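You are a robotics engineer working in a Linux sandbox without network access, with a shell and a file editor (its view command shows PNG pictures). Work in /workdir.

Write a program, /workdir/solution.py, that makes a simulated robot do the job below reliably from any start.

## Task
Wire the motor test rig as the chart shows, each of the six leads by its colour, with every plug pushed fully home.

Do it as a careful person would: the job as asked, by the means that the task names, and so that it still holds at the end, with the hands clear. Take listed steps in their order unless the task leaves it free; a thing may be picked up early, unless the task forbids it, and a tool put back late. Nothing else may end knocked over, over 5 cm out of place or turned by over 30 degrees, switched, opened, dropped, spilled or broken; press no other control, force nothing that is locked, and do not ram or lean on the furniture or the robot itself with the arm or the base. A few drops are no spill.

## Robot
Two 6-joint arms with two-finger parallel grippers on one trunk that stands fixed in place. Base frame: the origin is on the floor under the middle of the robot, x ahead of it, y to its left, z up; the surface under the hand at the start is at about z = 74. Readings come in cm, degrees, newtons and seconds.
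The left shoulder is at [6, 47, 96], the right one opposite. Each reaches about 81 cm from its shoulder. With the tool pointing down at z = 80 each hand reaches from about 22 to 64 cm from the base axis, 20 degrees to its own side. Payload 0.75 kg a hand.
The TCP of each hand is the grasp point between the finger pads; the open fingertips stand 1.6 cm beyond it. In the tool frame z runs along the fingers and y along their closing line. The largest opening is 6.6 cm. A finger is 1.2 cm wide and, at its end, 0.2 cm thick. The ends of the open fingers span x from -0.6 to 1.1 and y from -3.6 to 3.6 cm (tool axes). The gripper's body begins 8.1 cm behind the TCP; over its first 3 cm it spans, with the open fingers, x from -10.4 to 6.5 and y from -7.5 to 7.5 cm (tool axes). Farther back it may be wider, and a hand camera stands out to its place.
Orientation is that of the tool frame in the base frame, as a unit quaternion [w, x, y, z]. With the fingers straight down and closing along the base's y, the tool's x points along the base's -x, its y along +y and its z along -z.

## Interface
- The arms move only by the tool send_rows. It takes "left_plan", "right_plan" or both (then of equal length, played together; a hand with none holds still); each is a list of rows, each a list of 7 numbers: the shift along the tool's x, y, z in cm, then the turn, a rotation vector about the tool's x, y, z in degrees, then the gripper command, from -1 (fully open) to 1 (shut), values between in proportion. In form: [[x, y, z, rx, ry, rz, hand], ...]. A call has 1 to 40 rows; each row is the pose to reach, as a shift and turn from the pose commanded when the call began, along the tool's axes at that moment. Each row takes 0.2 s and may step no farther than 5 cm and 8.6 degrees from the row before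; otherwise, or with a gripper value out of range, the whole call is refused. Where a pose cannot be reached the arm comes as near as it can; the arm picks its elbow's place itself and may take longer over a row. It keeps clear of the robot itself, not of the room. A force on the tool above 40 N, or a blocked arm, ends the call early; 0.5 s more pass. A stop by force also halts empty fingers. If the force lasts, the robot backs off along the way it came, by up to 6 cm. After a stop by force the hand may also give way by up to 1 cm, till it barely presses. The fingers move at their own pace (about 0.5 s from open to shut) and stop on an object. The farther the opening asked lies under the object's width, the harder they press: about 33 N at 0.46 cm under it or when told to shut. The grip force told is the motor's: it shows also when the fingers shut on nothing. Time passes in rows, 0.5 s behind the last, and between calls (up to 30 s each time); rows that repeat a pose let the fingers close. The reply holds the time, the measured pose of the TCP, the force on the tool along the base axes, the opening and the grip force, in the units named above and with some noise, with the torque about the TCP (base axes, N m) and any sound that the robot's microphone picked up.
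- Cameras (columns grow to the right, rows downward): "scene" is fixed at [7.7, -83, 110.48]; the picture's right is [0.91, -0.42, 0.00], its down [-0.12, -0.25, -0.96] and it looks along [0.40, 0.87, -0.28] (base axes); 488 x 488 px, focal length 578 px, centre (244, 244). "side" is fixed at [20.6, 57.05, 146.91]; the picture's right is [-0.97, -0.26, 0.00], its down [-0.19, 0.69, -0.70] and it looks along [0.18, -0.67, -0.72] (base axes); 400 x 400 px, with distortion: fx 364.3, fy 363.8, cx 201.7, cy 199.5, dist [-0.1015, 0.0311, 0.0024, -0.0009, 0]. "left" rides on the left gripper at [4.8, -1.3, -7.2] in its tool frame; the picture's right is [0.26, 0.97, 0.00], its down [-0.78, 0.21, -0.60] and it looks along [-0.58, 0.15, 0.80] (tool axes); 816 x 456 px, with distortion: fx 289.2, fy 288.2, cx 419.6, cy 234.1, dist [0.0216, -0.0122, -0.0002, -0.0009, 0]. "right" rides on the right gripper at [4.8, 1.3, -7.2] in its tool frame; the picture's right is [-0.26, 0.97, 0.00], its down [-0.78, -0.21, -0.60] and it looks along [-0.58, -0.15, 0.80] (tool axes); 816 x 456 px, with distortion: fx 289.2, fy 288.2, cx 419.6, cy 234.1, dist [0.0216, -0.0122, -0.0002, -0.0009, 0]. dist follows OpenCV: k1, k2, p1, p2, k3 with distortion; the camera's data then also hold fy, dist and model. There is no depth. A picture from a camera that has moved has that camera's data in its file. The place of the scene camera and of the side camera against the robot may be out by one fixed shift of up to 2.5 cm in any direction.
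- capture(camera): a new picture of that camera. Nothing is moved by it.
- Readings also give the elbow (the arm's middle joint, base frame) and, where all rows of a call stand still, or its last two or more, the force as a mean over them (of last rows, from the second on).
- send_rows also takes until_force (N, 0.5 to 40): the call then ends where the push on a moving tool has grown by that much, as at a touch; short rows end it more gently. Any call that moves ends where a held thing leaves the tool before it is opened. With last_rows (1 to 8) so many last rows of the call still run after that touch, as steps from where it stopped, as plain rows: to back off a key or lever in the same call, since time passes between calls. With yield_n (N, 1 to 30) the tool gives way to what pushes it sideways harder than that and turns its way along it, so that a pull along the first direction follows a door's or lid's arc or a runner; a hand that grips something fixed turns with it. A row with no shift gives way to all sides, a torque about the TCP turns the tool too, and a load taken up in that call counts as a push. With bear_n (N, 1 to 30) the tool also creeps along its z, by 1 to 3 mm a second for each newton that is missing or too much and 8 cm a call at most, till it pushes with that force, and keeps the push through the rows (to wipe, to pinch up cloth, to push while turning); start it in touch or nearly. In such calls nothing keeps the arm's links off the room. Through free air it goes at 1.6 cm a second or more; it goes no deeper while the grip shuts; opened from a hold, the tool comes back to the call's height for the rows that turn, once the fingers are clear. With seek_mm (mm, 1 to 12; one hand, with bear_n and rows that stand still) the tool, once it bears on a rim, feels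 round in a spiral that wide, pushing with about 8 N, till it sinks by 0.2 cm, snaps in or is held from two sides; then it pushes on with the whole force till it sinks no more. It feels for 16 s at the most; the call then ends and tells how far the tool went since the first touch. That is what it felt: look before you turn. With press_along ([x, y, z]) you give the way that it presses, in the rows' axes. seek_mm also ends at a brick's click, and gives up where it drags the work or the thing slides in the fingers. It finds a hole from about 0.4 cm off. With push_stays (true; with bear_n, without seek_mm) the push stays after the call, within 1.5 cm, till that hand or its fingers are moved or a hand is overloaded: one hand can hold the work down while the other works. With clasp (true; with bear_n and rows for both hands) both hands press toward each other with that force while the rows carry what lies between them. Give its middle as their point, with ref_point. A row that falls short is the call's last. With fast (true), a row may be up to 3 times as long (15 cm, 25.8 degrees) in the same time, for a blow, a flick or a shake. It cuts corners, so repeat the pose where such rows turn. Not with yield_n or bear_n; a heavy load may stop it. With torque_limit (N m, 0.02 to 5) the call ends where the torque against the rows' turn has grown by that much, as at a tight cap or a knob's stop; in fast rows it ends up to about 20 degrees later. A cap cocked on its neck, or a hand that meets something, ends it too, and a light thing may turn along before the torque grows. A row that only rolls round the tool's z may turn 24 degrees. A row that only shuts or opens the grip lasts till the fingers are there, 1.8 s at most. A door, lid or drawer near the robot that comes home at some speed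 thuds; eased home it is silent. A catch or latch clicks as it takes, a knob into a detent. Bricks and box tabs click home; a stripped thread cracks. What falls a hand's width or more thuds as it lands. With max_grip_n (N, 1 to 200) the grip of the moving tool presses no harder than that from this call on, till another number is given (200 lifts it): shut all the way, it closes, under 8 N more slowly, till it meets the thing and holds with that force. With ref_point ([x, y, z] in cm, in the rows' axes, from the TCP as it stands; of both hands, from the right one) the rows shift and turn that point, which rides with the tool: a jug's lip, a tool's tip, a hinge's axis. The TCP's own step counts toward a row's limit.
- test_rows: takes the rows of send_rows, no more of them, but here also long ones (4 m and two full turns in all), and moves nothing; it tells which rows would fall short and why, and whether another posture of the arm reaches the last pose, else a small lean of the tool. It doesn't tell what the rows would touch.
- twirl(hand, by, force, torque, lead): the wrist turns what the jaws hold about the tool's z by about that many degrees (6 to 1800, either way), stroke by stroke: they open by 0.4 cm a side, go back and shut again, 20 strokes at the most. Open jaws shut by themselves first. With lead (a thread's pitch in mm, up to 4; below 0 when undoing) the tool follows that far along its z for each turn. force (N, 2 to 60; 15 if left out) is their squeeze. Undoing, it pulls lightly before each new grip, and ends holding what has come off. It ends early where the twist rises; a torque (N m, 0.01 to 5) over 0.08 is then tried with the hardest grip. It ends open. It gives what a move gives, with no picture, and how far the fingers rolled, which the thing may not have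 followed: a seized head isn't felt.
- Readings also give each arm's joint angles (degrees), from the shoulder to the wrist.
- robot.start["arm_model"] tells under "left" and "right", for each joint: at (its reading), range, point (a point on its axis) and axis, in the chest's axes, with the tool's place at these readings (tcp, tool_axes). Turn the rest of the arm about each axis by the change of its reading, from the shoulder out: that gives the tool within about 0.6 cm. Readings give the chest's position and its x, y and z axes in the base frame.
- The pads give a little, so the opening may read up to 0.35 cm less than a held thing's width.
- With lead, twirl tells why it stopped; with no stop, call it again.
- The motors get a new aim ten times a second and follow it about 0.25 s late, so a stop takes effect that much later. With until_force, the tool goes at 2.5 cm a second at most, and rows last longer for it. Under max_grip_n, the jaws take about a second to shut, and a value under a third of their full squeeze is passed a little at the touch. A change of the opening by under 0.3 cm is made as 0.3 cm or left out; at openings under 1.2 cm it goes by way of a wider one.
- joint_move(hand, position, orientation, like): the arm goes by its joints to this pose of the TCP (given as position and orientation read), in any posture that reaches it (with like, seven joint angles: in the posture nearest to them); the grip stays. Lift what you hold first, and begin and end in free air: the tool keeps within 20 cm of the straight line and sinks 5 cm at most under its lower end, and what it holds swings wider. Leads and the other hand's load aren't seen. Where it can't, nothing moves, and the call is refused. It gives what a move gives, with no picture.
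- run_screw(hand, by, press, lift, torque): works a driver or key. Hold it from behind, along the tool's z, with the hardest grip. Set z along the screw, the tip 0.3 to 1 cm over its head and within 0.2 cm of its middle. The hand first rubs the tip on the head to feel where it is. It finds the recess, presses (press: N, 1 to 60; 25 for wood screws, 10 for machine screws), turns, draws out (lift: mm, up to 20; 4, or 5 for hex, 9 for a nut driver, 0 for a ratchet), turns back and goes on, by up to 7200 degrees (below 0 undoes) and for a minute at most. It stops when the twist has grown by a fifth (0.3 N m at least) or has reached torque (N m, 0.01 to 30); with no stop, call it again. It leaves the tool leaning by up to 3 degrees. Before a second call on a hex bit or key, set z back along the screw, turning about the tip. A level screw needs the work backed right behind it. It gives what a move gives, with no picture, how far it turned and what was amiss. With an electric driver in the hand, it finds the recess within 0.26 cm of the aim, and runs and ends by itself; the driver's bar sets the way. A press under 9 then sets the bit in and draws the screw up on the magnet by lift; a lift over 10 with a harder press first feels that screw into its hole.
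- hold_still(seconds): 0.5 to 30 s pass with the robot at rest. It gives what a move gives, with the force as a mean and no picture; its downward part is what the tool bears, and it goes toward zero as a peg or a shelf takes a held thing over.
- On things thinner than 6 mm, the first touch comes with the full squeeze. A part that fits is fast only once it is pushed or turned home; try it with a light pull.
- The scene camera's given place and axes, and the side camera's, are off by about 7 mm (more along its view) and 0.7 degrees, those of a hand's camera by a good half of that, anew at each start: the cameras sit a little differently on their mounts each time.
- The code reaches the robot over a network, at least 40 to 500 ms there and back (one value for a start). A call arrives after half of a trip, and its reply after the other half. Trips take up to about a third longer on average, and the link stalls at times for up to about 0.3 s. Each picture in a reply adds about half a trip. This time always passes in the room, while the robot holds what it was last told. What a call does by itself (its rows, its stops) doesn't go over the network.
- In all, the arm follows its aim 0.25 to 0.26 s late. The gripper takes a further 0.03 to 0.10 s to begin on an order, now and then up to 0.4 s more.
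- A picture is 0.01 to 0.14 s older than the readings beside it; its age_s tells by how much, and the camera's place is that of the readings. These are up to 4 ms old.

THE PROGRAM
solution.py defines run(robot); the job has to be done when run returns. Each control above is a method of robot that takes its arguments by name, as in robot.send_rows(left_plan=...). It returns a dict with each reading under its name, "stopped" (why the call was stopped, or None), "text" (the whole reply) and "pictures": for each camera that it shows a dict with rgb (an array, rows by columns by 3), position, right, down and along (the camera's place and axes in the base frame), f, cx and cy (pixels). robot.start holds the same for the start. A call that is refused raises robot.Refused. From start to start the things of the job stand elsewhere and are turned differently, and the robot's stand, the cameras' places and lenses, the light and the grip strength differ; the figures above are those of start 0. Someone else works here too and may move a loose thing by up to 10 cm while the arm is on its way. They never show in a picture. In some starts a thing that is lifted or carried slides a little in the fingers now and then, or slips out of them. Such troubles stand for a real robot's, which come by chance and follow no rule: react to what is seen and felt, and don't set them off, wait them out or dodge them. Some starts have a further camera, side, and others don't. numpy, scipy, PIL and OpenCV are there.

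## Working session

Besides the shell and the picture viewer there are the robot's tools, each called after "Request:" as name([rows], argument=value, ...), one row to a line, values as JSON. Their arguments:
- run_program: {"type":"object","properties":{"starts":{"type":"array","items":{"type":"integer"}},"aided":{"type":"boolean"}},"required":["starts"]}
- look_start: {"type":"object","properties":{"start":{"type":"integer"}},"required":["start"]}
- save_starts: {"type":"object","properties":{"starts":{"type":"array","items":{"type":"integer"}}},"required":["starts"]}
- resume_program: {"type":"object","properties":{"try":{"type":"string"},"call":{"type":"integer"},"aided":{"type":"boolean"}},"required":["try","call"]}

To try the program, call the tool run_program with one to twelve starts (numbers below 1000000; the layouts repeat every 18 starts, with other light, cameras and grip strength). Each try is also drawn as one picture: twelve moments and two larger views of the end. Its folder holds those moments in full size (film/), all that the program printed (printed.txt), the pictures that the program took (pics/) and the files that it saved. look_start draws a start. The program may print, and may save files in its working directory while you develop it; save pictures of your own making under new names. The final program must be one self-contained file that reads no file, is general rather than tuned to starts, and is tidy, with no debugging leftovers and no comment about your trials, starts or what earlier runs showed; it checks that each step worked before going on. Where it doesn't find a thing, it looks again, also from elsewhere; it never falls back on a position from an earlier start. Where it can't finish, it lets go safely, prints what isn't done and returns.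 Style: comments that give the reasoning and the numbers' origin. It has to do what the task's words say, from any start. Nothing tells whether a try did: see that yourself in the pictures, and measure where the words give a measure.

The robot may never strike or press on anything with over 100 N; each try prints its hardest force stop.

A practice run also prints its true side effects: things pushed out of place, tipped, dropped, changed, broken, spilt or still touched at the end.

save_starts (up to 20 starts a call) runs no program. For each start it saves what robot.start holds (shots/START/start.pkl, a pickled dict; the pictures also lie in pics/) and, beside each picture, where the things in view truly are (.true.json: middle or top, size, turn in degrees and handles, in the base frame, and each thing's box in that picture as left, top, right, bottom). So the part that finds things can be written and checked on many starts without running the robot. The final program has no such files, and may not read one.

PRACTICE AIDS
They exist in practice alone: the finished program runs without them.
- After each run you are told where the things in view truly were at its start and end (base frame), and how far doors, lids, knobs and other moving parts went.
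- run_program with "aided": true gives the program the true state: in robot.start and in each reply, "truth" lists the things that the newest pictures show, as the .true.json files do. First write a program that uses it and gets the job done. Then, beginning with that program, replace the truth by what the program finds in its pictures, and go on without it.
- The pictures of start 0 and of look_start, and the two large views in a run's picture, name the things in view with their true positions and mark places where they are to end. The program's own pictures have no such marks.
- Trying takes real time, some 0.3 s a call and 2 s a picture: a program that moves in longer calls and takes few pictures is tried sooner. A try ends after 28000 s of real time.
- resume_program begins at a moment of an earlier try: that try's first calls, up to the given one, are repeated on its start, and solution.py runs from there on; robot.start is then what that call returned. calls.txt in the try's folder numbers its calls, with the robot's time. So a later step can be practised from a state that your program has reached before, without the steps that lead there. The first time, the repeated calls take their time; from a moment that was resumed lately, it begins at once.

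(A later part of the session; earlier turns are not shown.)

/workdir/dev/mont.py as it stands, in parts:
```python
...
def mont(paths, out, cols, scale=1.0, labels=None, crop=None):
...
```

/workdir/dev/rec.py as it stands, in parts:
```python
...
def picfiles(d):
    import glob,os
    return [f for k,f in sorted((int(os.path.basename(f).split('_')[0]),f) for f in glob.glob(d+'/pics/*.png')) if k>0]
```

```bash
cd /workdir/dev; cat src/50_motion.py src/55_survey.py src/60_find.py
```

```text
# ------------------------------------------------------------------ moving an arm

class Link:
    """The robot and its latest readings, which both arms share."""

    def __init__(self, robot):
        self.robot, self.reply = robot, robot.start


class Arm(Kinematics):
    """Moves the true tool, as against the read one, to poses in the base frame.

    Friction makes each joint trail its command by about PLAY degrees in the way it last moved, around a
    sag that gravity sets. The command is put ahead by that much, and the sag is learnt from each move.
    """

    PLAY = np.array([0.1, 0.78, 0.4, 0.3, 0.25, 0.2])

    def __init__(self, hand, link):
        super().__init__(hand, link.reply)
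        self.link, self.grip = link, -1.0
        self.command = read_pose(link.reply, hand)
        self.sag = np.array([0, 0.4, -0.1, 0.2, 0.1, 0])

    def reading(self, name):
        return self.link.reply[f"{self.hand}_{name}"]

    @property
    def joints(self):
        return self.inverse(read_pose(self.link.reply, self.hand))

    @property
    def tool(self):
        return self.forward(self.joints + self.offsets)

    @property
    def gap(self):
        return self.reading("finger_gap")

    def look(self):
        return self.view(self.link.robot.capture(camera=self.hand)["pictures"][self.hand], self.gap)

    def send(self, commands, grip, **options):
        """Plays commanded poses as rows, split so that no step is longer than a row may be."""
        steps = []
        for before, after in zip([self.command] + commands, commands):
            twist = between(before, after)
            parts = int(max(norm(twist[:3]) / 4.8, norm(twist[3:]) / 8.2)) + 1
            steps += [nudged(before, twist * (k + 1) / parts) for k in range(parts)]
        for first in range(0, len(steps), 40):
            rows = [[*map(float, between(self.command, step)), float(grip)] for step in steps[first:first + 40]]
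            self.link.reply = self.link.robot.send_rows(**{self.hand + "_plan": rows}, **options)
            self.command, self.grip = steps[first + len(rows) - 1], grip
            stop = self.link.reply["stopped"]
            if stop or "bear_n" in options:
                self.command = reached = read_pose(self.link.reply, self.hand)
                if stop and "row's line" in stop:
                    self.command = min(steps, key=lambda step: norm(step[:3, 3] - reached[:3, 3]))
                return False
        return True

    def move(self, *targets, gap=None, stride=3.5, rest=0, **options):
        """Goes through the poses on straight lines; tells whether it got there without a stop."""
        joints, commands = self.joints, []
        lead, travel = wrapped(self.inverse(self.command) - joints), np.zeros(6)
        for before, after in zip((self.tool,) + targets, targets):
            twist = between(before, after)
            parts = int(max(norm(twist[:3]) / stride, norm(twist[3:]) / 7)) + 1
            for k in range(parts):
                step = wrapped(self.inverse(nudged(before, twist * (k + 1) / parts)) - self.offsets - joints)
                travel = np.where(step * travel > 0, travel + step, step)
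                # A joint that has hardly anywhere to go keeps the lead that it has.
                lead = lead + (np.abs(travel) / 0.15).clip(0, 1) * (np.sign(step) * self.PLAY - self.sag - lead)
                joints = joints + step
                commands.append(self.forward(joints + lead))
        grip = self.grip if gap is None else 1 - gap / 3.3
        arrived = self.send(commands + commands[-1:] * rest, grip, **options)
        if arrived and not options:
            self.sag += np.where(np.abs(travel) > 0.15, 0.6, 0) * wrapped(self.joints - joints).clip(-1, 1)
        return arrived

    def settle(self, target, point=(0, 0, 0), within=(0.1, 0.1, 0.1), tries=5):
        """Corrects until a point that rides with the tool is where the target pose puts it, along the base's axes."""
        for _ in range(tries):
            miss = apply(self.tool, point) - apply(target, point)
            if (np.abs(miss) < within).all() and norm(between(self.tool, target)[3:]) < 1.5:
                return True
            self.move(target)
        return False

    def set_gap(self, gap, **options):
        self.send([self.command], 1 - gap / 3.3, **options)
# ------------------------------------------------------------------ the first look round

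def tool_pose(position, heading=0.0, pitch=0.0, roll=0.0):
    """The tool with its fingers down, closing across the heading, and swung forward by the pitch."""
    return pose(position, rot([0, 0, heading]) @ rot([roll, 0, 0]) @ rot([0, -pitch, 0]) @ np.diag([-1.0, 1, -1]))


def parked(arm):
    return tool_pose([30, 40 * arm.side, 100], 0, -10)


# Place, heading, pitch, roll and opening of the left hand, mirrored for the right one. They stay well
# above the leads and short of the rig, and bend every joint both ways so that its offset shows.
SURVEY = [
    (35, 38, 90, 0, -15, 0, 1.3), (36, 30, 88, -30, 0, 0, 3.6), (41, 38, 85, 10, 15, 0, 6.6),
    (34, 30, 94, 20, 5, 8, 6.6), (41, 26, 84, 15, 30, -8, 6.6), (33, 18, 93, 0, -15, 0, 6.6),
    (40, 16, 88, -30, 20, 10, 6.6), (41, 10, 84, 20, 35, 0, 6.6), (34, 6, 92, -10, 0, -10, 6.6),
    (40, 2, 84, 5, 38, 0, 6.6), (37, -2, 87, -25, 25, 0, 6.6),
]


def look_round(arm):
    views = []
    for x, y, z, heading, pitch, roll, gap in SURVEY:
        arm.move(tool_pose([x, y * arm.side, z], heading * arm.side, pitch, roll * arm.side), gap=gap, rest=2)
        views.append(arm.look())
    arm.move(parked(arm))
    return views
# ------------------------------------------------------------------ finding the rig and the plugs

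CELL = 0.2  # the side of a cell in maps of the table


def map_points(low, high, height):
    """The points of a level map between two corners, indexed by x and y."""
    x, y = (np.arange(a, b, CELL) for a, b in zip(low, high))
    return np.stack(np.meshgrid(x, y, [height], indexing="ij"), -1)[:, :, 0]


def shades(view, points, blocked=None):
    """A picture laid on a map, as the logarithm of each colour over the table's, and how much each cell counts."""
    flat = points.reshape(-1, 3)
    rays = flat - view.camera[:3, 3]
    seen = (unit(rays)[:, 2] < -0.3) & (norm(rays, axis=1) < 50) & view.inside(view.project(flat))
    seen[seen] = view.shows(flat[seen])
    seen = seen.reshape(points.shape[:2]) & (True if blocked is None else ~blocked)
    colours = view.colours(view.project(flat).reshape(*seen.shape, 2))
    if seen.sum() < 400:
        return 0 * colours, 0.0 * seen
    colours[~seen] = table = np.median(colours[seen], axis=0)
    if blocked is not None:
        # With the rig left out, most of any 7 cm square is bare table, which evens out the shadows.
        table = cv2.medianBlur(colours.astype(np.uint8), 35)
    steepness = (-rays[:, 2] / norm(rays, axis=1) ** 2).reshape(seen.shape)
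    return np.log((colours + 8) / (table + 8.0)), seen * steepness ** 2


def turned_template(shape, reach, heading):
    """Samples a function of a thing's own x and y on map cells, with the thing turned to the heading."""
    x, y = np.meshgrid(*[np.arange(-int(r / CELL), int(r / CELL) + 1) * CELL for r in reach], indexing="ij")
    cosine, sine = np.cos(np.radians(heading)), np.sin(np.radians(heading))
    kernel = shape(cosine * x + sine * y, cosine * y - sine * x)
    return (kernel / np.abs(kernel[kernel > 0]).sum()).astype(np.float32)


def rig_template(x, y):
    """Positive just inside the units' fronts and negative on the table before and between them."""
    inside = sum(np.abs(y - place) < UNITS[name][0].points[:, 1].max() for name, place in ROW.items()) * (x > 0)
    band = (np.abs(x) < 2) & (y > -43) & (y < 40)
    return band * (inside - inside[band].mean())


def find_rig(views):
    """The frame of each unit, from where the row stands dark against the table; None if it is not seen."""
    points = map_points((38, -75), (72, 65), TABLE)
    laid = [shades(view, points) for view in views]
    dark = sum(weight * (-shade.min(2) / 0.5).clip(0, 1) for shade, weight in laid) / (sum(w for _, w in laid) + 1e-9)
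    headings = np.arange(-12, 12.1, 0.75)
    scores = np.array([cv2.filter2D(dark.astype(np.float32), -1, turned_template(rig_template, (12, 44), heading),
                                    borderType=cv2.BORDER_CONSTANT) for heading in headings])
    turn, *cell = np.unravel_index(scores.argmax(), scores.shape)
    if scores.max() < 0.3:
        return None
    row = flat_pose(points[tuple(cell)], headings[turn])
    whole = [Solid(part.points + [0, place, 0], part.radius, part.look) for name, place in ROW.items()
             for part in UNITS[name]]
    fit = fit_model(views[::2], whole, row, [1, 1, 0.5, 0.5, 0.5, 2], (10, 6, 4, 3), step=1.5)
    return {name: fit.frame @ pose([0, place, 0]) for name, place in ROW.items()} if fit.share > 0.3 else None


def placed(solids, frame):
    """The same parts in the frame's parent, where they only hide things."""
    return [Solid(apply(frame, part.points), part.radius, None) for part in solids]


def likeness(shade, lead):
    """From 0 to 1: whether the colours that are strong in the lead stand above those that are weak in it."""
    look = np.array(lead.look[:3])
    strong = shade[..., look > 0].min(-1) if (look > 0).any() else 0
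    weak = shade[..., look < 0].max(-1) if (look < 0).any() else 0
    lead_over = (strong - weak).astype(np.float32)
    # Measured against the strongest spot within a centimetre, which keeps a thing apart from its own shadow.
    peak = np.maximum(cv2.dilate(cv2.blur(lead_over, (2, 2)), np.ones((11, 11))), lead.contrast)
    return ((lead_over / peak - 0.5) / 0.3).clip(0, 1)


class TableMap:
    """Where each lead's colour lies on the table in front of the rig, as some pictures show it."""

    def __init__(self, views, row, hiders, low=(22, -68), high=(66, 58)):
        self.views, self.level = views, row[2, 3]
        self.points = map_points(low, high, self.level + 0.7)
        flat, total, self.weight = self.points.reshape(-1, 3), 0, 1e-12
        for view in views:
            eye = view.camera[:3, 3]
            ground = eye + (flat - eye) * (eye[2] - self.level) / (eye[2] - flat[:, 2:])
            depth, along = apply(inv(row), ground)[:, :2].T
            # The table's free part ends 33 cm before the row and 48 cm to either side of the driver.
            blocked = (depth > -0.3) | (depth < -33) | (np.abs(along) > 48)
            near = ~blocked & (depth > -7)
            for part in hiders:
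                blocked[near] |= part.hides(eye, ground[near], 0.3)
            shade, weight = shades(view, self.points, blocked.reshape(self.points.shape[:2]))
            total = total + weight * np.array([likeness(shade, lead) for lead in LEADS])
            self.weight = self.weight + weight
        self.colour = dict(zip(LEADS, (total / self.weight).astype(np.float32)))

    def plugs(self, lead, most=2):
        """The fits of the loose plugs of a lead, best first."""
        def shape(x, y):
            body = (np.abs(x) < BODY / 2) & (np.abs(y) < lead.body[0])
            tail = (x <= -BODY / 2) & (x > -BODY / 2 - 2) & (np.abs(y) < 0.3)
            rim = (np.abs(x) < BODY / 2 + 0.3) & (np.abs(y) < lead.body[0] + 0.3) | (x < 0) & (np.abs(y) < 0.6)
            around = (x > -BODY / 2 - 2) & (x < BODY / 2 + 1.2) & (np.abs(y) < lead.body[0] + 0.9) & ~rim
            return body * (0.3 + np.abs(y) / lead.body[0]) + 0.6 * tail - 0.4 * around

        headings = np.arange(0, 360, 15)
        scores = np.array([cv2.filter2D(self.colour[lead], -1, turned_template(shape, (3.6, 3.6), heading),
                                        borderType=cv2.BORDER_CONSTANT) for heading in headings])
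        found = []
        for _ in range(most + 2):
            turn, *cell = np.unravel_index(scores.argmax(), scores.shape)
            if scores.max() < 0.3:
                break
            middle = self.points[tuple(cell)] - [0, 0, 0.1]
            fit = self.fit_plug(lead, middle, headings[turn])
            if fit.share > 0.52 and all(norm(middle_of(fit.frame) - middle_of(other.frame)) > 1.1 for other in found):
                found.append(fit)
            if sum(fit.share > 0.68 for fit in found) >= most:
                break
            scores[:, norm(self.points - middle, axis=2) < 1.5] = 0
        return sorted(found, key=lambda fit: -fit.share)[:most]

    def fit_plug(self, lead, middle, heading):
        """Tries a plug pointing either way and lying flat, askew or on its side."""
        views = [view for view in self.views if view.shows(middle + [(0.8, 0, 0), (-0.8, 0, 0)], 0.4).all()]
        views = sorted(views, key=lambda view: norm(view.camera[:3, 3] - middle))
        views = [view for view in views if view.arm is views[0].arm][:3]
        if not views:
            return Fit(np.eye(4), 0.0, 0, np.ones(6))
        reach = 0.4 * views[0].focal[0] / norm(views[0].camera[:3, 3] - middle)
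        solids, fits = lead.solids(), []
        for roll in (0, 30, -30, 60, -60, 90) if len(lead.tip) == 3 else (0, 45):
            rest = lead.body[0] * abs(np.sin(np.radians(roll))) + lead.body[1] * np.cos(np.radians(roll))
            for turn in (0, 180):
                start = pose([*middle[:2], self.level + min(rest, 0.9)], rot([0, 0, heading + turn]) @ rot([roll, 0, 0]))
                fits.append(fit_model(views, solids, start @ pose([BODY / 2, 0, 0]), [0.6, 0.6, 0.2, 8, 4, 12],
                                      (max(reach, 6), max(0.6 * reach, 4), 3, 2, 2)))
            if max(fit.share for fit in fits) > 0.62:
                break
        best = max(fits, key=lambda fit: fit.share * min(1, fit.count / 40))
        return best._replace(frame=uprighted(best.frame, lead))


def roll_of(plug):
    return np.degrees(np.arctan2(plug[2, 1], plug[2, 2]))


def on_its_side(plug, lead):
    return len(lead.tip) == 3 and abs(roll_of(plug)) > 30


def uprighted(plug, lead):
    """Of the frames that show the same shape, the one that is rolled least."""
    period = 180 if len(lead.tip) == 3 else 90
    return plug @ pose(rotation=rot([-period * np.round(roll_of(plug) / period), 0, 0]))


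def middle_of(plug):
    return apply(plug, [-BODY / 2, 0, 0])
```

```bash
cd /workdir/dev; cat src/70_plan.py src/80_job.py; cat mk.py rec.py lib.py
```

```text
# ------------------------------------------------------------------ planning a hold

# The gripper's body with the camera, from the robot's description.
PALM = box((-10.4, 7.0), (-7.5, 7.5), (-12, -8.1), look=None)
PITCHES = (10, 15, 20, 25, 30, 35, 40, 45)


class Socket(NamedTuple):
    lead: Lead
    unit: str

    def frame(self, units):
        """Where the plug's frame lies once it is home."""
        if self.unit == "driver":
            return units[self.unit] @ pose([0, self.lead.port, SOCKET_HEIGHT])
        return units[self.unit] @ pose([-0.045 if UNITS[self.unit] is MOTOR else 0, 0, SOCKET_HEIGHT])


SOCKETS = [Socket(lead, name) for lead in LEADS for name in ("driver", lead.device)]


def hold(pitch, below, back=1.45):
    """The tool in a plug's frame, with the fingertips that far below its axis and behind its front."""
    axes = tool_pose((0, 0, 0), 0, pitch)[:3, :3]
    lowest = min((axes @ [x, 0, 1.67])[2] for x in (-0.14, 0.86))
    return pose([-back - (axes @ [0.35, 0, 1.2])[0], 0, -below - lowest], axes)


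def raised(frame, by):
    return pose([0, 0, by]) @ frame


def hand_parts(gap):
    """The hand's parts, each with the mirroring and shift that lead from the tool's frame to its own."""
    return [(PALM, np.ones(3), np.zeros(3))] + [(part, np.array([1, side, 1]), np.array([0, gap / 2, 0]))
                                                for part in FINGER for side in (1, -1)]


def within_reach(arm, tool):
    """Whether the arm gets there short of being straight, and clear of the wrist's singular posture."""
    joints = arm.inverse(tool)
    return (arm.slack(tool) > 1.8 and joints[4] > 16 and abs(joints[3]) < 110
            and (joints > arm.limits[:, 0] + 12).all() and (joints < arm.limits[:, 1] - 12).all())


def clear_of_rig(tool, row, gap):
    """Whether the hand stays before the units or above them, and short of the chart behind them."""
    edge = np.linspace(FINGER_EDGES[0, 0], FINGER_EDGES[0, 1], 8)
    points = np.vstack([PALM.points] + [(part + [0, gap / 2, 0]) * [1, side, 1] for side in (1, -1)
                                        for part in (edge, FINGER[0].points, FINGER[2].points)])
    depth, _, height = apply(inv(row) @ tool, points).T
    # The casings are up to 7.4 cm high; set back by a centimetre, knobs and flags reach 10.5 cm.
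    return bool(((depth < -0.15) | (height > 7.8) & (depth < 0.9) | (height > 11.5) & (depth < 8.5)).all())


def touches(tool, gap, points, margin):
    local = apply(inv(tool), points)
    return any(part.holds(local * mirror - shift, margin).any() for part, mirror, shift in hand_parts(gap))
# ------------------------------------------------------------------ the job

def note(*words):
    print(*words)


class Job:
    def __init__(self, robot):
        self.link = Link(robot)
        self.arms = [Arm("left", self.link), Arm("right", self.link)]
        self.working = None
        self.units, self.loose, self.plugged = None, {}, set()

    @property
    def row(self):
        return self.units["driver"]

    @property
    def table(self):
        return self.row[2, 3] - 0.05

    # ---- getting about

    def use(self, arm):
        """The arms share the middle of the table, so only one is out at a time."""
        if self.working not in (None, arm):
            self.travel(self.working, parked(self.working), gap=6.6)
        self.working = arm

    def travel(self, arm, target, gap=None, height=10.0):
        """Goes up, across and down, above the plugs that are in their sockets."""
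        def above(tool):
            return raised(tool, max(0, self.table + height - tool[2, 3]))

        if above(arm.tool)[2, 3] > arm.tool[2, 3] + 1:
            arm.move(above(arm.tool))
        return arm.move(above(target), target, gap=gap)

    # ---- looking

    def survey(self):
        left, right = self.arms
        right.move(parked(right))
        views = look_round(left) + look_round(right)
        ok = [calibrate_mount(arm, [view for view in views if view.arm is arm][:4]) for arm in self.arms]
        miss = calibrate_joints(self.arms, views)
        self.units = find_rig(views)
        note("survey", ok, miss, self.row[:3, 3])
        self.map = self.table_map(views)
        self.loose = {lead: [fit.frame for fit in self.map.plugs(lead)] for lead in LEADS}

    def plugged_parts(self, but=None):
        return [part for socket in self.plugged - {but} for part in placed(socket.lead.solids(), socket.frame(self.units))]

    def table_map(self, views, **region):
        tabs = [part for name, frame in self.units.items() for part in placed(UNITS[name][1:2], frame)]
        return TableMap(views, raised(self.row, -0.05), tabs + self.plugged_parts(), **region)

    def look_down(self, x, y):
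        """A picture from above a place on the table, taken by the arm on that side."""
        arm = self.working if self.working and y * self.working.side > -6 else self.arms[int(y < 0)]
        target = tool_pose([min(x, self.row[0, 3] - 11), y, self.table + 14], 0, -12)
        while arm.slack(target) < 3:
            target[:2, 3] += unit(arm.shoulder[:2] - target[:2, 3])
        self.use(arm)
        self.travel(arm, target, gap=6.6)
        return arm.look()

    def refind(self, lead):
        """Looks for a lead's loose plugs, first where they last lay and then along the whole row."""
        missing = sum(socket.lead is lead and socket not in self.plugged for socket in SOCKETS)
        last = np.mean([middle_of(plug) for plug in self.loose[lead]] or [apply(self.row, [-12, 2 * lead.port, 0])], 0)
        sweep = [apply(self.row, [depth, along, 0]) for along in range(-39, 40, 13) for depth in (-13, -24)]
        views = []
        for place in [last] + sorted(sweep, key=lambda place: norm(place - last)):
            views.append(self.look_down(*place[:2]))
            self.map = self.table_map(views[-4:])
            found = self.map.plugs(lead, missing)
            note("  refind", lead.name, [(middle_of(f.frame), round(heading_of(f.frame)), round(roll_of(f.frame)), round(f.share, 2)) for f in found])
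            if len(found) == missing or found and len(views) >= 3:
                break
        self.loose[lead] = [fit.frame for fit in found]

    # ---- planning

    def grasp_pose(self, plug, pitch):
        """Level whatever the plug's roll, as the jaws square it up; the fingertips end 2 mm above the table."""
        middle = middle_of(plug)
        return flat_pose(middle, heading_of(plug)) @ pose([BODY / 2, 0, 0]) @ hold(pitch, min(middle[2] - self.table - 0.2, 0.6))

    def can_grasp(self, arm, lead, plug, pitch):
        tool, gap = self.grasp_pose(plug, pitch), 2 * lead.body[0] + 1
        taken = np.array([apply(socket.frame(self.units), [-back, 0, 0]) for socket in self.plugged
                          for back in (0.7, 2, 3.3)]).reshape(-1, 3)
        return (within_reach(arm, tool) and within_reach(arm, raised(tool, 8)) and clear_of_rig(tool, self.row, gap)
                and not touches(tool, gap, taken, 0.8))

    def can_insert(self, arm, socket, pitch):
        tool = socket.frame(self.units) @ hold(pitch, 0.4)
        return within_reach(arm, tool) and clear_of_rig(tool, self.row, 2.7)

    def direct(self, plug, socket):
        """The best (cost, arm, pitch) to take a plug straight to a socket, or None."""
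        if on_its_side(plug, socket.lead):
            return None
        ways = [(abs(pitch - 30) / 5 + max(0, 8 - arm.slack(socket.frame(self.units) @ hold(pitch, 0.4))), arm, pitch)
                for arm in self.arms for pitch in PITCHES
                if self.can_insert(arm, socket, pitch) and self.can_grasp(arm, socket.lead, plug, pitch)]
        return min(ways, key=lambda way: way[0], default=None)

    def clutter(self, spot):
        """How much lies where a plug and the fingers around it would come, as the latest map has it."""
        along, across, _ = apply(inv(spot), self.map.points.reshape(-1, 3)).T
        cells = ((along > -BODY - 2) & (along < 2) & (np.abs(across) < 2.2)).reshape(self.map.weight.shape)
        taken = np.max([colour[cells] for colour in self.map.colour.values()], axis=0)
        return np.where(self.map.weight[cells] > 1e-9, taken, 0.15).sum() * CELL ** 2

    def staging(self, plug, socket):
        """The best (cost, arm, pitch, spot) to lay a plug down from where it can go straight to its socket, or None."""
        lead, ways = socket.lead, []
        takers = [(arm, pitch) for arm in self.arms for pitch in (0, 10, 20, 30, 40) if self.can_grasp(arm, lead, plug, pitch)]
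        givers = [(arm, pitch) for arm in self.arms for pitch in PITCHES if self.can_insert(arm, socket, pitch)]
        anchors = [other.frame(self.units)[:3, 3] for other in self.plugged if other.lead is lead]
        for depth, along in itertools.product(np.arange(-8, -21, -2.0), np.arange(-40, 41, 2.0)):
            place = np.r_[apply(self.row, [depth, along, 0])[:2], self.table + lead.body[1]]
            spot, far = flat_pose(place, heading_of(self.row)), norm(place - plug[:3, 3])
            if far > 32 or any(norm(place - anchor) > 31 for anchor in anchors):
                continue
            # The cable may turn the plug and pull it back a little when it is let go.
            astray = [spot @ flat_pose([0, 2 * side, 0], 15 * turn) for side in (1, -1) for turn in (1, -1)]
            if all(any(self.can_grasp(arm, lead, pose_, pitch) for arm, pitch in givers) for pose_ in astray):
                ways += [(far + 4 * self.clutter(spot) + abs(pitch - 20) / 10, arm, pitch, spot) for arm, pitch in takers
                         if self.can_grasp(arm, lead, spot, pitch)]
        return min(ways, key=lambda way: way[0], default=None)

    # ---- handling

    def lay_down(self, arm, lead, held, spot):
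        """Puts the held plug on a spot; one that was taken on its side is tipped past its balance."""
        held = self.squared(held)
        if abs(held[1, 1]) < 0.7:
            spot = raised(spot, 0.5) @ pose(rotation=rot([np.sign(roll_of(arm.tool @ held)) * 45, 0, 0]))
        target = raised(spot, 0.1) @ inv(held)
        self.travel(arm, raised(target, 1.5), height=7)
        arm.look()
        arm.move(target)
        arm.set_gap(2 * lead.body[0] + 1.2)
        arm.look()
        arm.move(arm.tool @ pose([0, 0, -3]))

    def sight_socket(self, arm, socket, pitch):
        """Pictures of the socket from the posture in which it will be entered, so that the arm's errors cancel."""
        self.use(arm)
        home, views = socket.frame(self.units), []
        for shift in ((-3.0, 1.0 * arm.side, 3.0), (-4.0, 0, 1.0)):
            self.travel(arm, home @ pose(shift) @ hold(pitch, 0.4), gap=4.5 if views else 6.6, height=7)
            views.append(arm.look())
        return views

    def fit_socket(self, socket, views, held=None):
        frame = self.units[socket.unit]
        others = placed(self.plugged_parts(socket), inv(frame))

        def parts(view):
            return UNITS[socket.unit] + others + (placed(socket.lead.solids(), inv(frame) @ view.tool @ held)
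                                                  if view.gap < 2 else [])

        fit = fit_model(views, parts, frame, [0.3, 0.3, 0.2, 0.5, 0.5, 0.7], (8, 5, 3, 2, 2))
        note("  socket", round(fit.share, 2), fit.count, between(frame, fit.frame), fit.spread[:3])
        return socket.frame({socket.unit: fit.frame})

    def pick(self, arm, lead, plug, pitch):
        """Takes a plug up; gives its pose in the tool's frame, or None."""
        self.use(arm)
        self.travel(arm, raised(self.grasp_pose(plug, pitch), 3.5), gap=2 * lead.body[0] + 1.6)
        views = [arm.look()]
        fit = fit_model(views, lead.solids(), plug, [0.4, 0.4, 0.15, 5, 3, 6], (14, 9, 5, 3, 2))
        note("  hover", round(fit.share, 2), fit.count, between(plug, fit.frame))
        if fit.share < 0.5:
            return None
        plug = fit.frame
        target = self.grasp_pose(plug, pitch)
        arm.move(raised(target, 1.4), gap=2 * lead.body[0] + 1.0)
        arm.settle(raised(target, 1.2), within=(0.2, 0.2, 0.4), tries=2)
        arm.move(target)
        arm.settle(target, within=(0.15, 0.15, 0.12), tries=3)
        views.append(arm.look())
        fit = fit_model(views[1:], lead.solids(), plug, [0.15, 0.15, 0.1, 3, 2, 3], (8, 5, 3, 2))
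        note("  down", round(fit.share, 2), fit.count, between(plug, fit.frame), "miss", between(target, arm.tool))
        arm.set_gap(0)
        held = inv(arm.tool) @ fit.frame
        note("  shut", arm.gap, arm.reading("gripper_force"))
        return held

    def squared(self, held):
        """The jaws centre a plug and set two of its faces against the pads."""
        ahead, closing = unit(held[:3, 0] * [1, 0, 1]), np.array([0.0, 1, 0])
        # A flat plug ends on its broad faces if it met the pads more than 35 degrees askew.
        across = np.sign(held[1, 1]) * closing if abs(held[1, 1]) > 0.8 else np.sign(held[1, 2]) * np.cross(closing, ahead)
        frame = pose(middle_of(held) * [1, 0, 1], np.c_[ahead, across, np.cross(ahead, across)])
        return frame @ pose([BODY / 2, 0, 0])

    def in_hand(self, arm, lead, held):
        view = arm.look()
        prior = view.tool @ self.squared(held)
        fit = fit_model([view], lead.solids(), prior, [0.15, 0.05, 0.15, 1, 4, 1], (10, 6, 4, 2, 2))
        note("  in hand", round(fit.share, 2), fit.count, between(prior, fit.frame), arm.gap)
        return inv(view.tool) @ fit.frame, view

    def insert(self, arm, socket, held, views):
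        lead, length = socket.lead, socket.lead.tip[0]
        home = self.fit_socket(socket, views)

        def aim(distance):
            return home @ pose([-length - distance, 0, 0]) @ inv(held)

        def where():
            return between(home, arm.tool @ held @ pose([length, 0, 0]))

        self.travel(arm, aim(2.0))
        for attempt in range(3):
            for distance in (2.0, 0.9):
                arm.move(aim(distance))
                held, view = self.in_hand(arm, lead, held)
                views = views + [view]
            home = self.fit_socket(socket, views, held)
            arm.settle(aim(0.35), apply(held, [length, 0, 0]), (0.2, 0.07, 0.07), tries=6)
            note("  ready", where())
            arm.move(aim(-length), stride=0.2, until_force=9)
            note("  touch", where(), self.link.reply.get("heard"))
            arm.send([arm.command] * 3, 1, bear_n=28, seek_mm=3, press_along=list(arm.tool[:3, :3].T @ home[:3, 0]))
            heard = self.link.reply.get("heard")
            note("  seek", where(), heard, self.link.reply["stopped"][30:75], arm.reading("mean force"), self.link.reply["time_s"])
            if heard or where()[0] > length - 0.1:
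                break
            arm.look()
            arm.move(pose(-2 * home[:3, 0]) @ arm.tool)
        arm.set_gap(2 * lead.body[0] + 0.9)
        view = arm.look()
        fit = fit_model([view], lead.solids()[::2] + placed(UNITS[socket.unit], inv(home) @ self.units[socket.unit])[:0], home, [0.3, 0.05, 0.05, 2 if len(lead.tip) == 3 else 20, 2, 2], (8, 5, 3, 2))
        note("  seated", round(fit.share, 2), between(home, fit.frame))
        arm.move(pose([-0.5, 0, 2.5]) @ arm.tool)
        return True

    def stage(self, lead, sockets):
        def best():
            ways = [(way, plug) for plug, socket in itertools.product(self.loose[lead], sockets)
                    for way in [self.staging(plug, socket)] if way]
            return min(ways, key=lambda way: way[0][0], default=None)

        way = best()
        if way:
            self.map = self.table_map(self.map.views + [self.look_down(*way[0][3][:2, 3])])
            way = best()
        if not way:
            note("NO WAY", lead.name)
            return
        (cost, arm, pitch, spot), plug = way
        note(lead.name, "staged", arm.hand, pitch, plug[:3, 3], "to", spot[:3, 3], round(cost, 1), "t", self.link.reply["time_s"], "call", self.link.robot.n)
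        held = self.pick(arm, lead, plug, pitch)
        if held is not None:
            self.lay_down(arm, lead, held, spot)
            self.loose[lead] = [spot if other is plug else other for other in self.loose[lead]]

    def wire(self, lead):
        for attempt in range(6):
            sockets = [socket for socket in SOCKETS if socket.lead is lead and socket not in self.plugged]
            if not sockets:
                return
            self.refind(lead)
            ways = []
            for plug, socket in itertools.product(self.loose[lead], sockets):
                way = self.direct(plug, socket)
                others = [(p, s) for p, s in itertools.product(self.loose[lead], sockets) if p is not plug and s is not socket]
                if way:
                    carry = sum(norm(p[:3, 3] - s.frame(self.units)[:3, 3]) ** 2 for p, s in others + [(plug, socket)]) / 20
                    ways.append((way[0] + carry + 20 * sum(self.direct(p, s) is None for p, s in others), *way[1:], plug, socket))
            if not ways:
                self.stage(lead, sockets)
                continue
            _, arm, pitch, plug, socket = min(ways, key=lambda way: way[0])
            note(lead.name, "->", socket.unit, arm.hand, pitch, "t", self.link.reply["time_s"], "call", self.link.robot.n)
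            views = self.sight_socket(arm, socket, pitch)
            held = self.pick(arm, lead, plug, pitch)
            if held is not None and self.insert(arm, socket, held, views):
                self.plugged.add(socket)
                self.loose[lead] = [other for other in self.loose[lead] if other is not plug]


def run(robot):
    job = Job(robot)
    job.survey()
    for k in (2, 0, 1, 3, 4, 5):
        job.wire(LEADS[k])
    job.use(None)
"""builds a development solution.py: the parts + recorder + log"""
import glob
src=''.join(open(f).read()+'\n\n' for f in sorted(glob.glob('/workdir/dev/src/*.py')))
src+='''
import sys, time, traceback
sys.path.insert(0, '/workdir/dev')
from rec import Recorder
np.set_printoptions(precision=2, suppress=True, linewidth=200, legacy='1.25')
_log = open('log.txt', 'w'); _run = run
def note(*words): print(*words, file=_log, flush=True)
def run(robot):
    try: _run(Recorder(robot))
    except Exception:
        note(traceback.format_exc()); raise
'''
open('/workdir/solution.py','w').write(src)
import pickle
class Recorder:
    def __init__(s,robot):
        s._r=robot; s.start=robot.start; s.Refused=robot.Refused; s.n=0; s.f=open('rec.pkl','wb'); s.put('start',{},robot.start)
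    def put(s,name,kw,r):
        r=dict(r); r['pictures']={c:{k:v for k,v in p.items() if k!='rgb'} for c,p in r.get('pictures',{}).items()}
        pickle.dump((name,kw,r),s.f); s.f.flush()
    def __getattr__(s,name):
        def f(**kw):
            r=getattr(s._r,name)(**kw); s.n+=1; s.put(name,kw,r); return r
        return f
def load(run,rgb=True):
    import glob,cv2,os
    d=f'/workdir/runs/{run}' if '_' in run else glob.glob(f'/workdir/runs/{run}*')[0]; out=[]; f=open(d+'/rec.pkl','rb')
    while True:
        try: out.append(pickle.load(f))
        except EOFError: break
    return d,out
def views_of(run,arms_cls,cal=None):
    """all captured views of a run: (call number, view)"""
    import cv2,glob
    d,L=load(run); start=L[0][2]
    arms={h:arms_cls(h,start) for h in ('left','right')}
    if cal:
        for h,(o,m) in cal.items(): arms[h].offsets=o; arms[h].mount=arms[h].seen_mount=m
    V=[]; last=start; files=iter(picfiles(d))
    for n,(name,kw,r) in enumerate(L):
        if name=='capture':
            h=kw['camera']; p=dict(r['pictures'][h]); p['rgb']=cv2.imread(next(files))[...,::-1]
            v=arms[h].view(p,last[h+'_finger_gap']); v.call=n; V.append(v)
        elif 'left_position' in r: last=r
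    return arms,V
def picfiles(d):
    import glob,os
    return [f for k,f in sorted((int(os.path.basename(f).split('_')[0]),f) for f in glob.glob(d+'/pics/*.png')) if k>0]
"""dev loader: executes the src parts in one namespace"""
import glob as _g, os as _os
for _f in sorted(_g.glob('/workdir/dev/src/*.py')):
    exec(compile(open(_f).read(),_f,'exec'))
import pickle
np.set_printoptions(precision=2,suppress=True,linewidth=170)
from mont import mont
def start_of(n): return pickle.load(open(f'/workdir/shots/{n}/start.pkl','rb'))
def oldpics(run): return [e for e in pickle.load(open(f'/workdir/runs/{run}/log.pkl','rb')) if e['kind']=='pic']
def draw(view,items,scale=2,gamma=0.7,crop=None,flip=True,pad=25,**how):
    im=(255*(view.rgb[...,::-1]/255.)**gamma).astype(np.uint8)
    im=cv2.resize(im,None,fx=scale,fy=scale,interpolation=cv2.INTER_CUBIC); allp=[]
    for k,(solids,frame) in enumerate(items):
        p,n,o=visible_outline(view,solids,frame,**how)
        if not len(p): continue
        uv=(view.project(apply(frame,p))+0.5)*scale-0.5; allp.append(uv)
        for u in uv: cv2.circle(im,(int(round(u[0]*16)),int(round(u[1]*16))),12,[(0,255,255),(255,0,255),(255,255,0)][k%3],-1,cv2.LINE_AA,4)
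    if crop=='auto' and allp:
        a=np.vstack(allp); lo=np.maximum(a.min(0)-pad*scale,0).astype(int); hi=(a.max(0)+pad*scale).astype(int); im=im[lo[1]:hi[1],lo[0]:hi[0]]
    elif isinstance(crop,tuple): im=im[int(max(crop[1],0)*scale):int(crop[3]*scale),int(max(crop[0],0)*scale):int(crop[2]*scale)]
    return np.ascontiguousarray(im[::-1,::-1]) if flip else im
```

```bash
cd /workdir/runs/010_start0; cat log.txt; ls pics | tail -30; tail -45 calls.txt | cut -c1-170; cat /workdir/dev/mont.py
```

```text
survey [True, True] 0.3011016903338963 [51.69 -4.31 73.92]
  refind blue [(array([45.79,  0.57, 74.41]), 34, -3, 0.98), (array([43.24,  5.26, 74.4 ]), 27, -1, 0.96)]
blue -> Z motor left 30 t 85.7 call 49
  hover 0.85 85 [ 0.08 -0.03 -0.07  1.86  0.42  0.54]
  down 0.67 98 [ 0.01 -0.01  0.01 -0.75 -0.18 -0.5 ] miss [-0.14  0.11  0.02 -0.14 -0.38  0.29]
  shut 1.58 32.7
  socket 0.79 493 [ 0.02  0.01 -0.07 -0.14  0.12 -0.3 ] [0.02 0.01 0.01]
  in hand 0.62 70 [ 0.   -0.    0.07 -0.17  0.62  0.35] 1.58
  in hand 0.63 70 [-0.   -0.    0.   -0.13 -0.59  0.2 ] 1.58
  socket 0.8 702 [-0.01  0.02 -0.06 -0.2   0.14 -0.35] [0.02 0.01 0.01]
  ready [-0.35  0.03 -0.07  0.03 -0.03  0.04]
  touch [ 0.14  0.05 -0.14  0.24  0.25  0.24] None
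  seek [ 0.83 -0.03 -0.18  0.19  4.39 -2.74] snap the force on the tool passed its limit at 40  [-13.25, 4.53, 3.69] 125.5
  seated 0.66 [-0.03  0.04  0.    0.21  0.31 -1.83]
  refind blue [(array([49.5 ,  2.26, 74.41]), 38, -1, 0.98)]
blue -> driver right 35 t 130.7 call 82
  hover 0.85 87 [-0.01 -0.13  0.06  1.31 -0.29  0.58]
  down 0.7 95 [ 0.02  0.01  0.05 -0.08 -0.26 -0.  ] miss [-0.07 -0.08  0.01 -0.04 -0.02 -0.42]
  shut 1.6 33.0
  socket 0.81 480 [-0.08 -0.04  0.07  0.14  0.11  0.42] [0.01 0.01 0.01]
  in hand 0.55 69 [0.07 0.   0.05 0.08 0.25 0.62] 1.6
  in hand 0.57 70 [ 0.01 -0.   -0.01  0.11 -0.42  0.68] 1.6
  socket 0.84 824 [-0.04 -0.04  0.06  0.1  -0.08  0.37] [0.01 0.01 0.01]
  ready [-0.43  0.07  0.03  0.33 -0.13 -0.11]
  touch [ 0.16  0.57 -0.05  0.16  0.24  0.46] None
  seek [ 0.95  0.09 -0.08 -0.9   3.13  3.32] snap  it sank and bears again, or is held from two [-13.51, -1.41, 3.78] 174.8
  seated 0.66 [ 0.03  0.    0.02 -0.47  0.74  1.42]
  refind red [(array([40.44, 17.23, 74.39]), -12, 6, 0.98), (array([39.27, 11.72, 74.42]), -12, 2, 0.84)]
red -> X motor left 30 t 184.5 call 110
  hover 0.85 85 [ 0.15 -0.05 -0.06 -4.59  1.55  0.09]
  down 0.7 97 [ 0.02  0.01  0.   -0.7  -0.05 -0.13] miss [-0.08  0.04 -0.05  0.15 -0.03  0.13]
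  shut 1.58 32.9
  socket 0.83 494 [-0.02  0.02 -0.04 -0.04  0.14 -0.06] [0.02 0.01 0.01]
  in hand 0.64 70 [-0.   -0.    0.08 -0.08  0.3  -0.15] 1.58
  in hand 0.63 70 [-0.01  0.    0.01  0.02 -0.68 -0.13] 1.58
  socket 0.83 711 [-0.03  0.02 -0.04 -0.03  0.1   0.1 ] [0.02 0.01 0.01]
  ready [-0.26 -0.02 -0.05 -0.15  0.16 -0.02]
  touch [ 0.21 -0.05 -0.17 -0.09  0.65  0.73] None
  seek [ 0.95  0.04 -0.19  0.98  2.43 -0.38] snap it sank and bears again, or is held from two  [-14.0, 4.56, 5.66] 213.6
  seated 0.62 [-0.01 -0.   -0.    0.87 -0.99 -0.26]
  refind red [(array([39.56, 11.52, 74.41]), -32, 1, 0.88)]
red -> driver left 25 t 219.0 call 138
  hover 0.7 82 [ 0.12 -0.02 -0.01  0.07  0.97  0.13]
  down 0.62 98 [-0.04  0.04 -0.03 -0.23 -0.09  0.17] miss [-0.28  0.03 -0.11  0.06 -0.39 -0.49]
  shut 1.73 33.0
  socket 0.85 409 [-0.07  0.06 -0.07  0.19 -0.01  0.06] [0.02 0.01 0.01]
  in hand 0.5 73 [-0.08  0.05  0.01 -0.04 -0.26 -0.23] 1.72
  in hand 0.47 73 [-0.04  0.04  0.06  0.1   0.16 -0.23] 1.72
  socket 0.85 670 [-0.08  0.06 -0.07  0.21  0.05  0.09] [0.01 0.   0.01]
  ready [-0.18  0.45 -0.38  0.48  0.1   0.1 ]
  touch [ 0.06  0.9  -0.42  0.39  0.56  1.5 ] None
Traceback (most recent call last):
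  File "solution.py", line 1160, in run
    try: _run(Recorder(robot))
         ~~~~^^^^^^^^^^^^^^^^^
  File "solution.py", line 1148, in run
    job.wire(LEADS[k])
    ~~~~~~~~^^^^^^^^^^
  File "solution.py", line 1139, in wire
    if held is not None and self.insert(arm, socket, held, views):
                            ~~~~~~~~~~~^^^^^^^^^^^^^^^^^^^^^^^^^^
  File "solution.py", line 1087, in insert
    note("  seek", where(), heard, self.link.reply["stopped"][30:75], arm.reading("mean force"), self.link.reply["time_s"])
                                   ~~~~~~~~~~~~~~~~~~~~~~~~~~^^^^^^^
TypeError: 'NoneType' object is not subscriptable

132_left.json
132_left.png
134_left.json
134_left.png
136_left.json
136_left.png
139_left.json
139_left.png
143_left.json
143_left.png
148_left.json
148_left.png
150_left.json
150_left.png
158_left.json
158_left.png
163_left.json
163_left.png
165_left.json
165_left.png
167_left.json
167_left.png
170_left.json
170_left.png
179_left.json
179_left.png
185_left.json
185_left.png
187_left.json
187_left.png
124 199.7 s send_rows
125 199.9 s capture
126 200.9 s send_rows
127 201.1 s capture
128 202.2 s send_rows
129 203.2 s send_rows
130 204.1 s send_rows
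131 206.1 s send_rows
132 213.6 s send_rows
133 214.7 s send_rows
134 214.9 s capture
135 216.0 s send_rows
136 216.9 s send_rows
137 219.0 s send_rows
138 219.2 s capture
139 221.7 s send_rows
140 221.9 s capture
141 223.1 s send_rows
142 223.3 s capture
143 224.5 s send_rows
144 226.6 s send_rows
145 226.8 s capture
146 228.4 s send_rows
147 229.3 s send_rows
148 230.3 s send_rows
149 231.2 s send_rows
150 232.1 s send_rows
151 233.1 s send_rows
152 234.1 s send_rows
153 234.3 s capture
154 240.1 s send_rows
155 241.5 s send_rows
156 243.6 s send_rows
157 244.5 s send_rows
158 244.7 s capture
159 245.8 s send_rows
160 246.0 s capture
161 247.1 s send_rows
162 248.0 s send_rows
163 248.9 s send_rows
164 249.8 s send_rows
165 250.7 s send_rows
166 251.6 s send_rows
167 253.0 s send_rows
168 261.9 s send_rows
import sys, cv2, numpy as np
def mont(paths, out, cols, scale=1.0, labels=None, crop=None):
    ims=[]
    for i,p in enumerate(paths):
        im=cv2.imread(p) if isinstance(p,str) else p
        if im is None: im=np.zeros_like(ims[0]) if ims else np.zeros((100,100,3),np.uint8); ims.append(im); continue
        if crop: im=im[crop[1]:crop[3],crop[0]:crop[2]]
        if scale!=1: im=cv2.resize(im,None,fx=scale,fy=scale,interpolation=cv2.INTER_CUBIC if scale>1 else cv2.INTER_AREA)
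        im=im.copy()
        if labels: cv2.putText(im,str(labels[i]),(4,16),cv2.FONT_HERSHEY_SIMPLEX,0.55,(0,255,255),1,cv2.LINE_AA)
        ims.append(im)
    h=max(i.shape[0] for i in ims); w=max(i.shape[1] for i in ims)
    rows=(len(ims)+cols-1)//cols
    M=np.zeros((rows*h,cols*w,3),np.uint8)
    for k,im in enumerate(ims):
        r,c=divmod(k,cols); M[r*h:r*h+im.shape[0],c*w:c*w+im.shape[1]]=im
    cv2.imwrite(out,M)
```

```bash
cd /workdir/dev; cat > pv.py <<'E'
"""pv.py run out cols scale idx... : montage of a run's pictures (by picture index from the end if negative), turned upright"""
import sys,cv2,glob,os,numpy as np
from mont import mont
from rec import picfiles
d=glob.glob(f'/workdir/runs/{sys.argv[1]}*')[0]; F=picfiles(d)
idx=[]
for a in sys.argv[5:]:
    idx+= list(range(*map(int,a.split(':')))) if ':' in a else [int(a)]
ims=[(255*(cv2.imread(F[i])[::-1,::-1]/255.)**0.7).astype(np.uint8) for i in idx]
mont(ims,f'/workdir/v/{sys.argv[2]}.png',int(sys.argv[3]),float(sys.argv[4]),labels=[f'{i%len(F)} {os.path.basename(F[i])}' for i in idx])
E
python pv.py 010 a 2 1 -6:0
```

```text
(no output)
```

View /workdir/v/a.png

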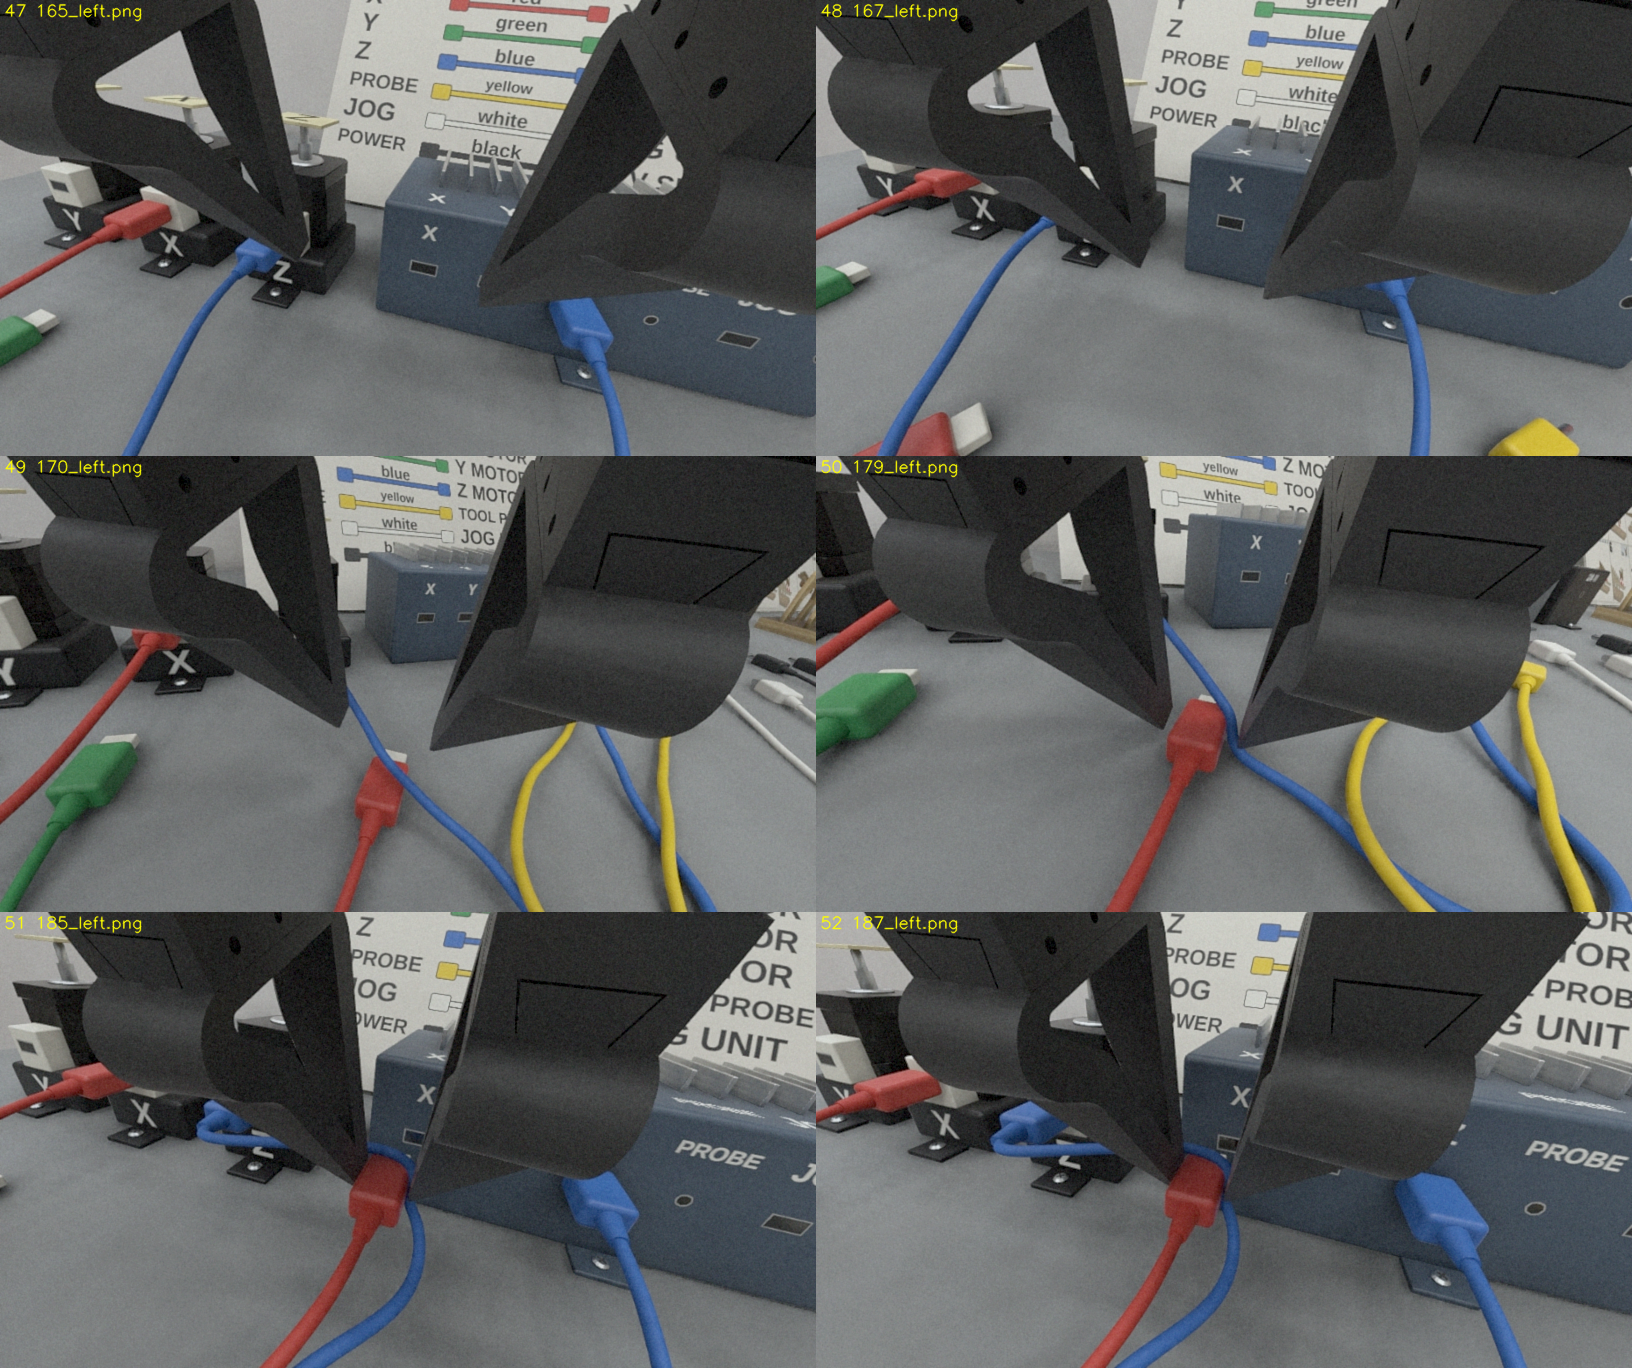

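```bash
cd /workdir/dev; cat om0.py sv0.py; ls -la --time-style=full-iso /workdir/runs/008_start*/film.png /workdir/runs/009_start9/film.png /workdir/runs/010_start0/{film.png,pics/023_left.png} | cut -c30-; ls /workdir/runs/010_start0/pics | head
```

```text
from sv0 import *
import warnings; warnings.simplefilter('ignore')
def top(V,z,step=0.2):
    xs,ys=np.arange(70,18,-step),np.arange(50,-62,-step)
    P=np.stack([*np.meshgrid(xs,ys,indexing='ij'),np.full((len(xs),len(ys)),z)],-1); F=P.reshape(-1,3); acc=[]
    for v in V:
        d=F-v.camera[:3,3]; ok=(unit(d)[:,2]<-0.45)&v.inside(v.project(F)); ok[ok]=v.shows(F[ok])
        c=v.colours(v.project(F).reshape(*P.shape[:2],2)).reshape(-1,3); c[~ok]=np.nan; acc.append(c)
    return np.nan_to_num(np.nanmedian(acc,0)).reshape(P.shape)
ims=[]
for s in map(int,sys.argv[2:]):
    arms,V=survey(s); im=top(V,74.4); ims.append((255*(im/255)**0.7).astype(np.uint8)[...,::-1])
mont(ims,sys.argv[1],3,labels=sys.argv[2:])
from lib import *
import rec,sys,time,os
def survey(s):
    run=f'00{8 if s<9 else 9}_start{s}/'; f=f'/workdir/dev/cache/cal{s}.pkl'
    return rec.views_of(run,Kinematics,pickle.load(open(f,'rb')) if os.path.exists(f) else None)
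if __name__=='__main__':
  for s in map(int,sys.argv[1:]):
    arms,V=survey(s); t=time.time()
    ok=[calibrate_mount(a,[v for v in V if v.arm is a][:4]) for a in arms.values()]; t1=time.time()
    m=calibrate_joints(list(arms.values()),V)
    print(s,ok,round(m,2),round(t1-t,1),round(time.time()-t1,1),*[a.offsets for a in arms.values()])
    pickle.dump({h:(a.offsets,a.mount) for h,a in arms.items()},open(f'cache/cal{s}.pkl','wb'))
323 1970-01-01 00:00:00.000000000 +0000 /workdir/runs/008_start0/film.png
021 1970-01-01 00:00:00.000000000 +0000 /workdir/runs/008_start1/film.png
582 1970-01-01 00:00:00.000000000 +0000 /workdir/runs/008_start2/film.png
088 1970-01-01 00:00:00.000000000 +0000 /workdir/runs/008_start3/film.png
732 1970-01-01 00:00:00.000000000 +0000 /workdir/runs/008_start4/film.png
961 1970-01-01 00:00:00.000000000 +0000 /workdir/runs/008_start5/film.png
316 1970-01-01 00:00:00.000000000 +0000 /workdir/runs/008_start6/film.png
511 1970-01-01 00:00:00.000000000 +0000 /workdir/runs/008_start7/film.png
002 1970-01-01 00:00:00.000000000 +0000 /workdir/runs/008_start8/film.png
510 1970-01-01 00:00:00.000000000 +0000 /workdir/runs/009_start9/film.png
054 1970-01-01 00:00:00.000000000 +0000 /workdir/runs/010_start0/film.png
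127 1970-01-01 00:00:00.000000000 +0000 /workdir/runs/010_start0/pics/023_left.png
000_left.json
000_left.png
000_right.json
000_right.png
000_scene.json
000_scene.png
000_side.json
000_side.png
003_left.json
003_left.png
```

```bash
cd /workdir/dev; export OMP_NUM_THREADS=1; (python om0.py /workdir/v/a.png 0 1 2 3 4 5 6 7 8 &  python om0.py /workdir/v/b.png 9 10 11 12 13 14 15 16 17; wait); python - <<'E'
import cv2,numpy as np
cv2.imwrite('/workdir/v/a.png',np.vstack([cv2.imread('/workdir/v/a.png'),cv2.imread('/workdir/v/b.png')]))
E
```

```text
(no output)
```

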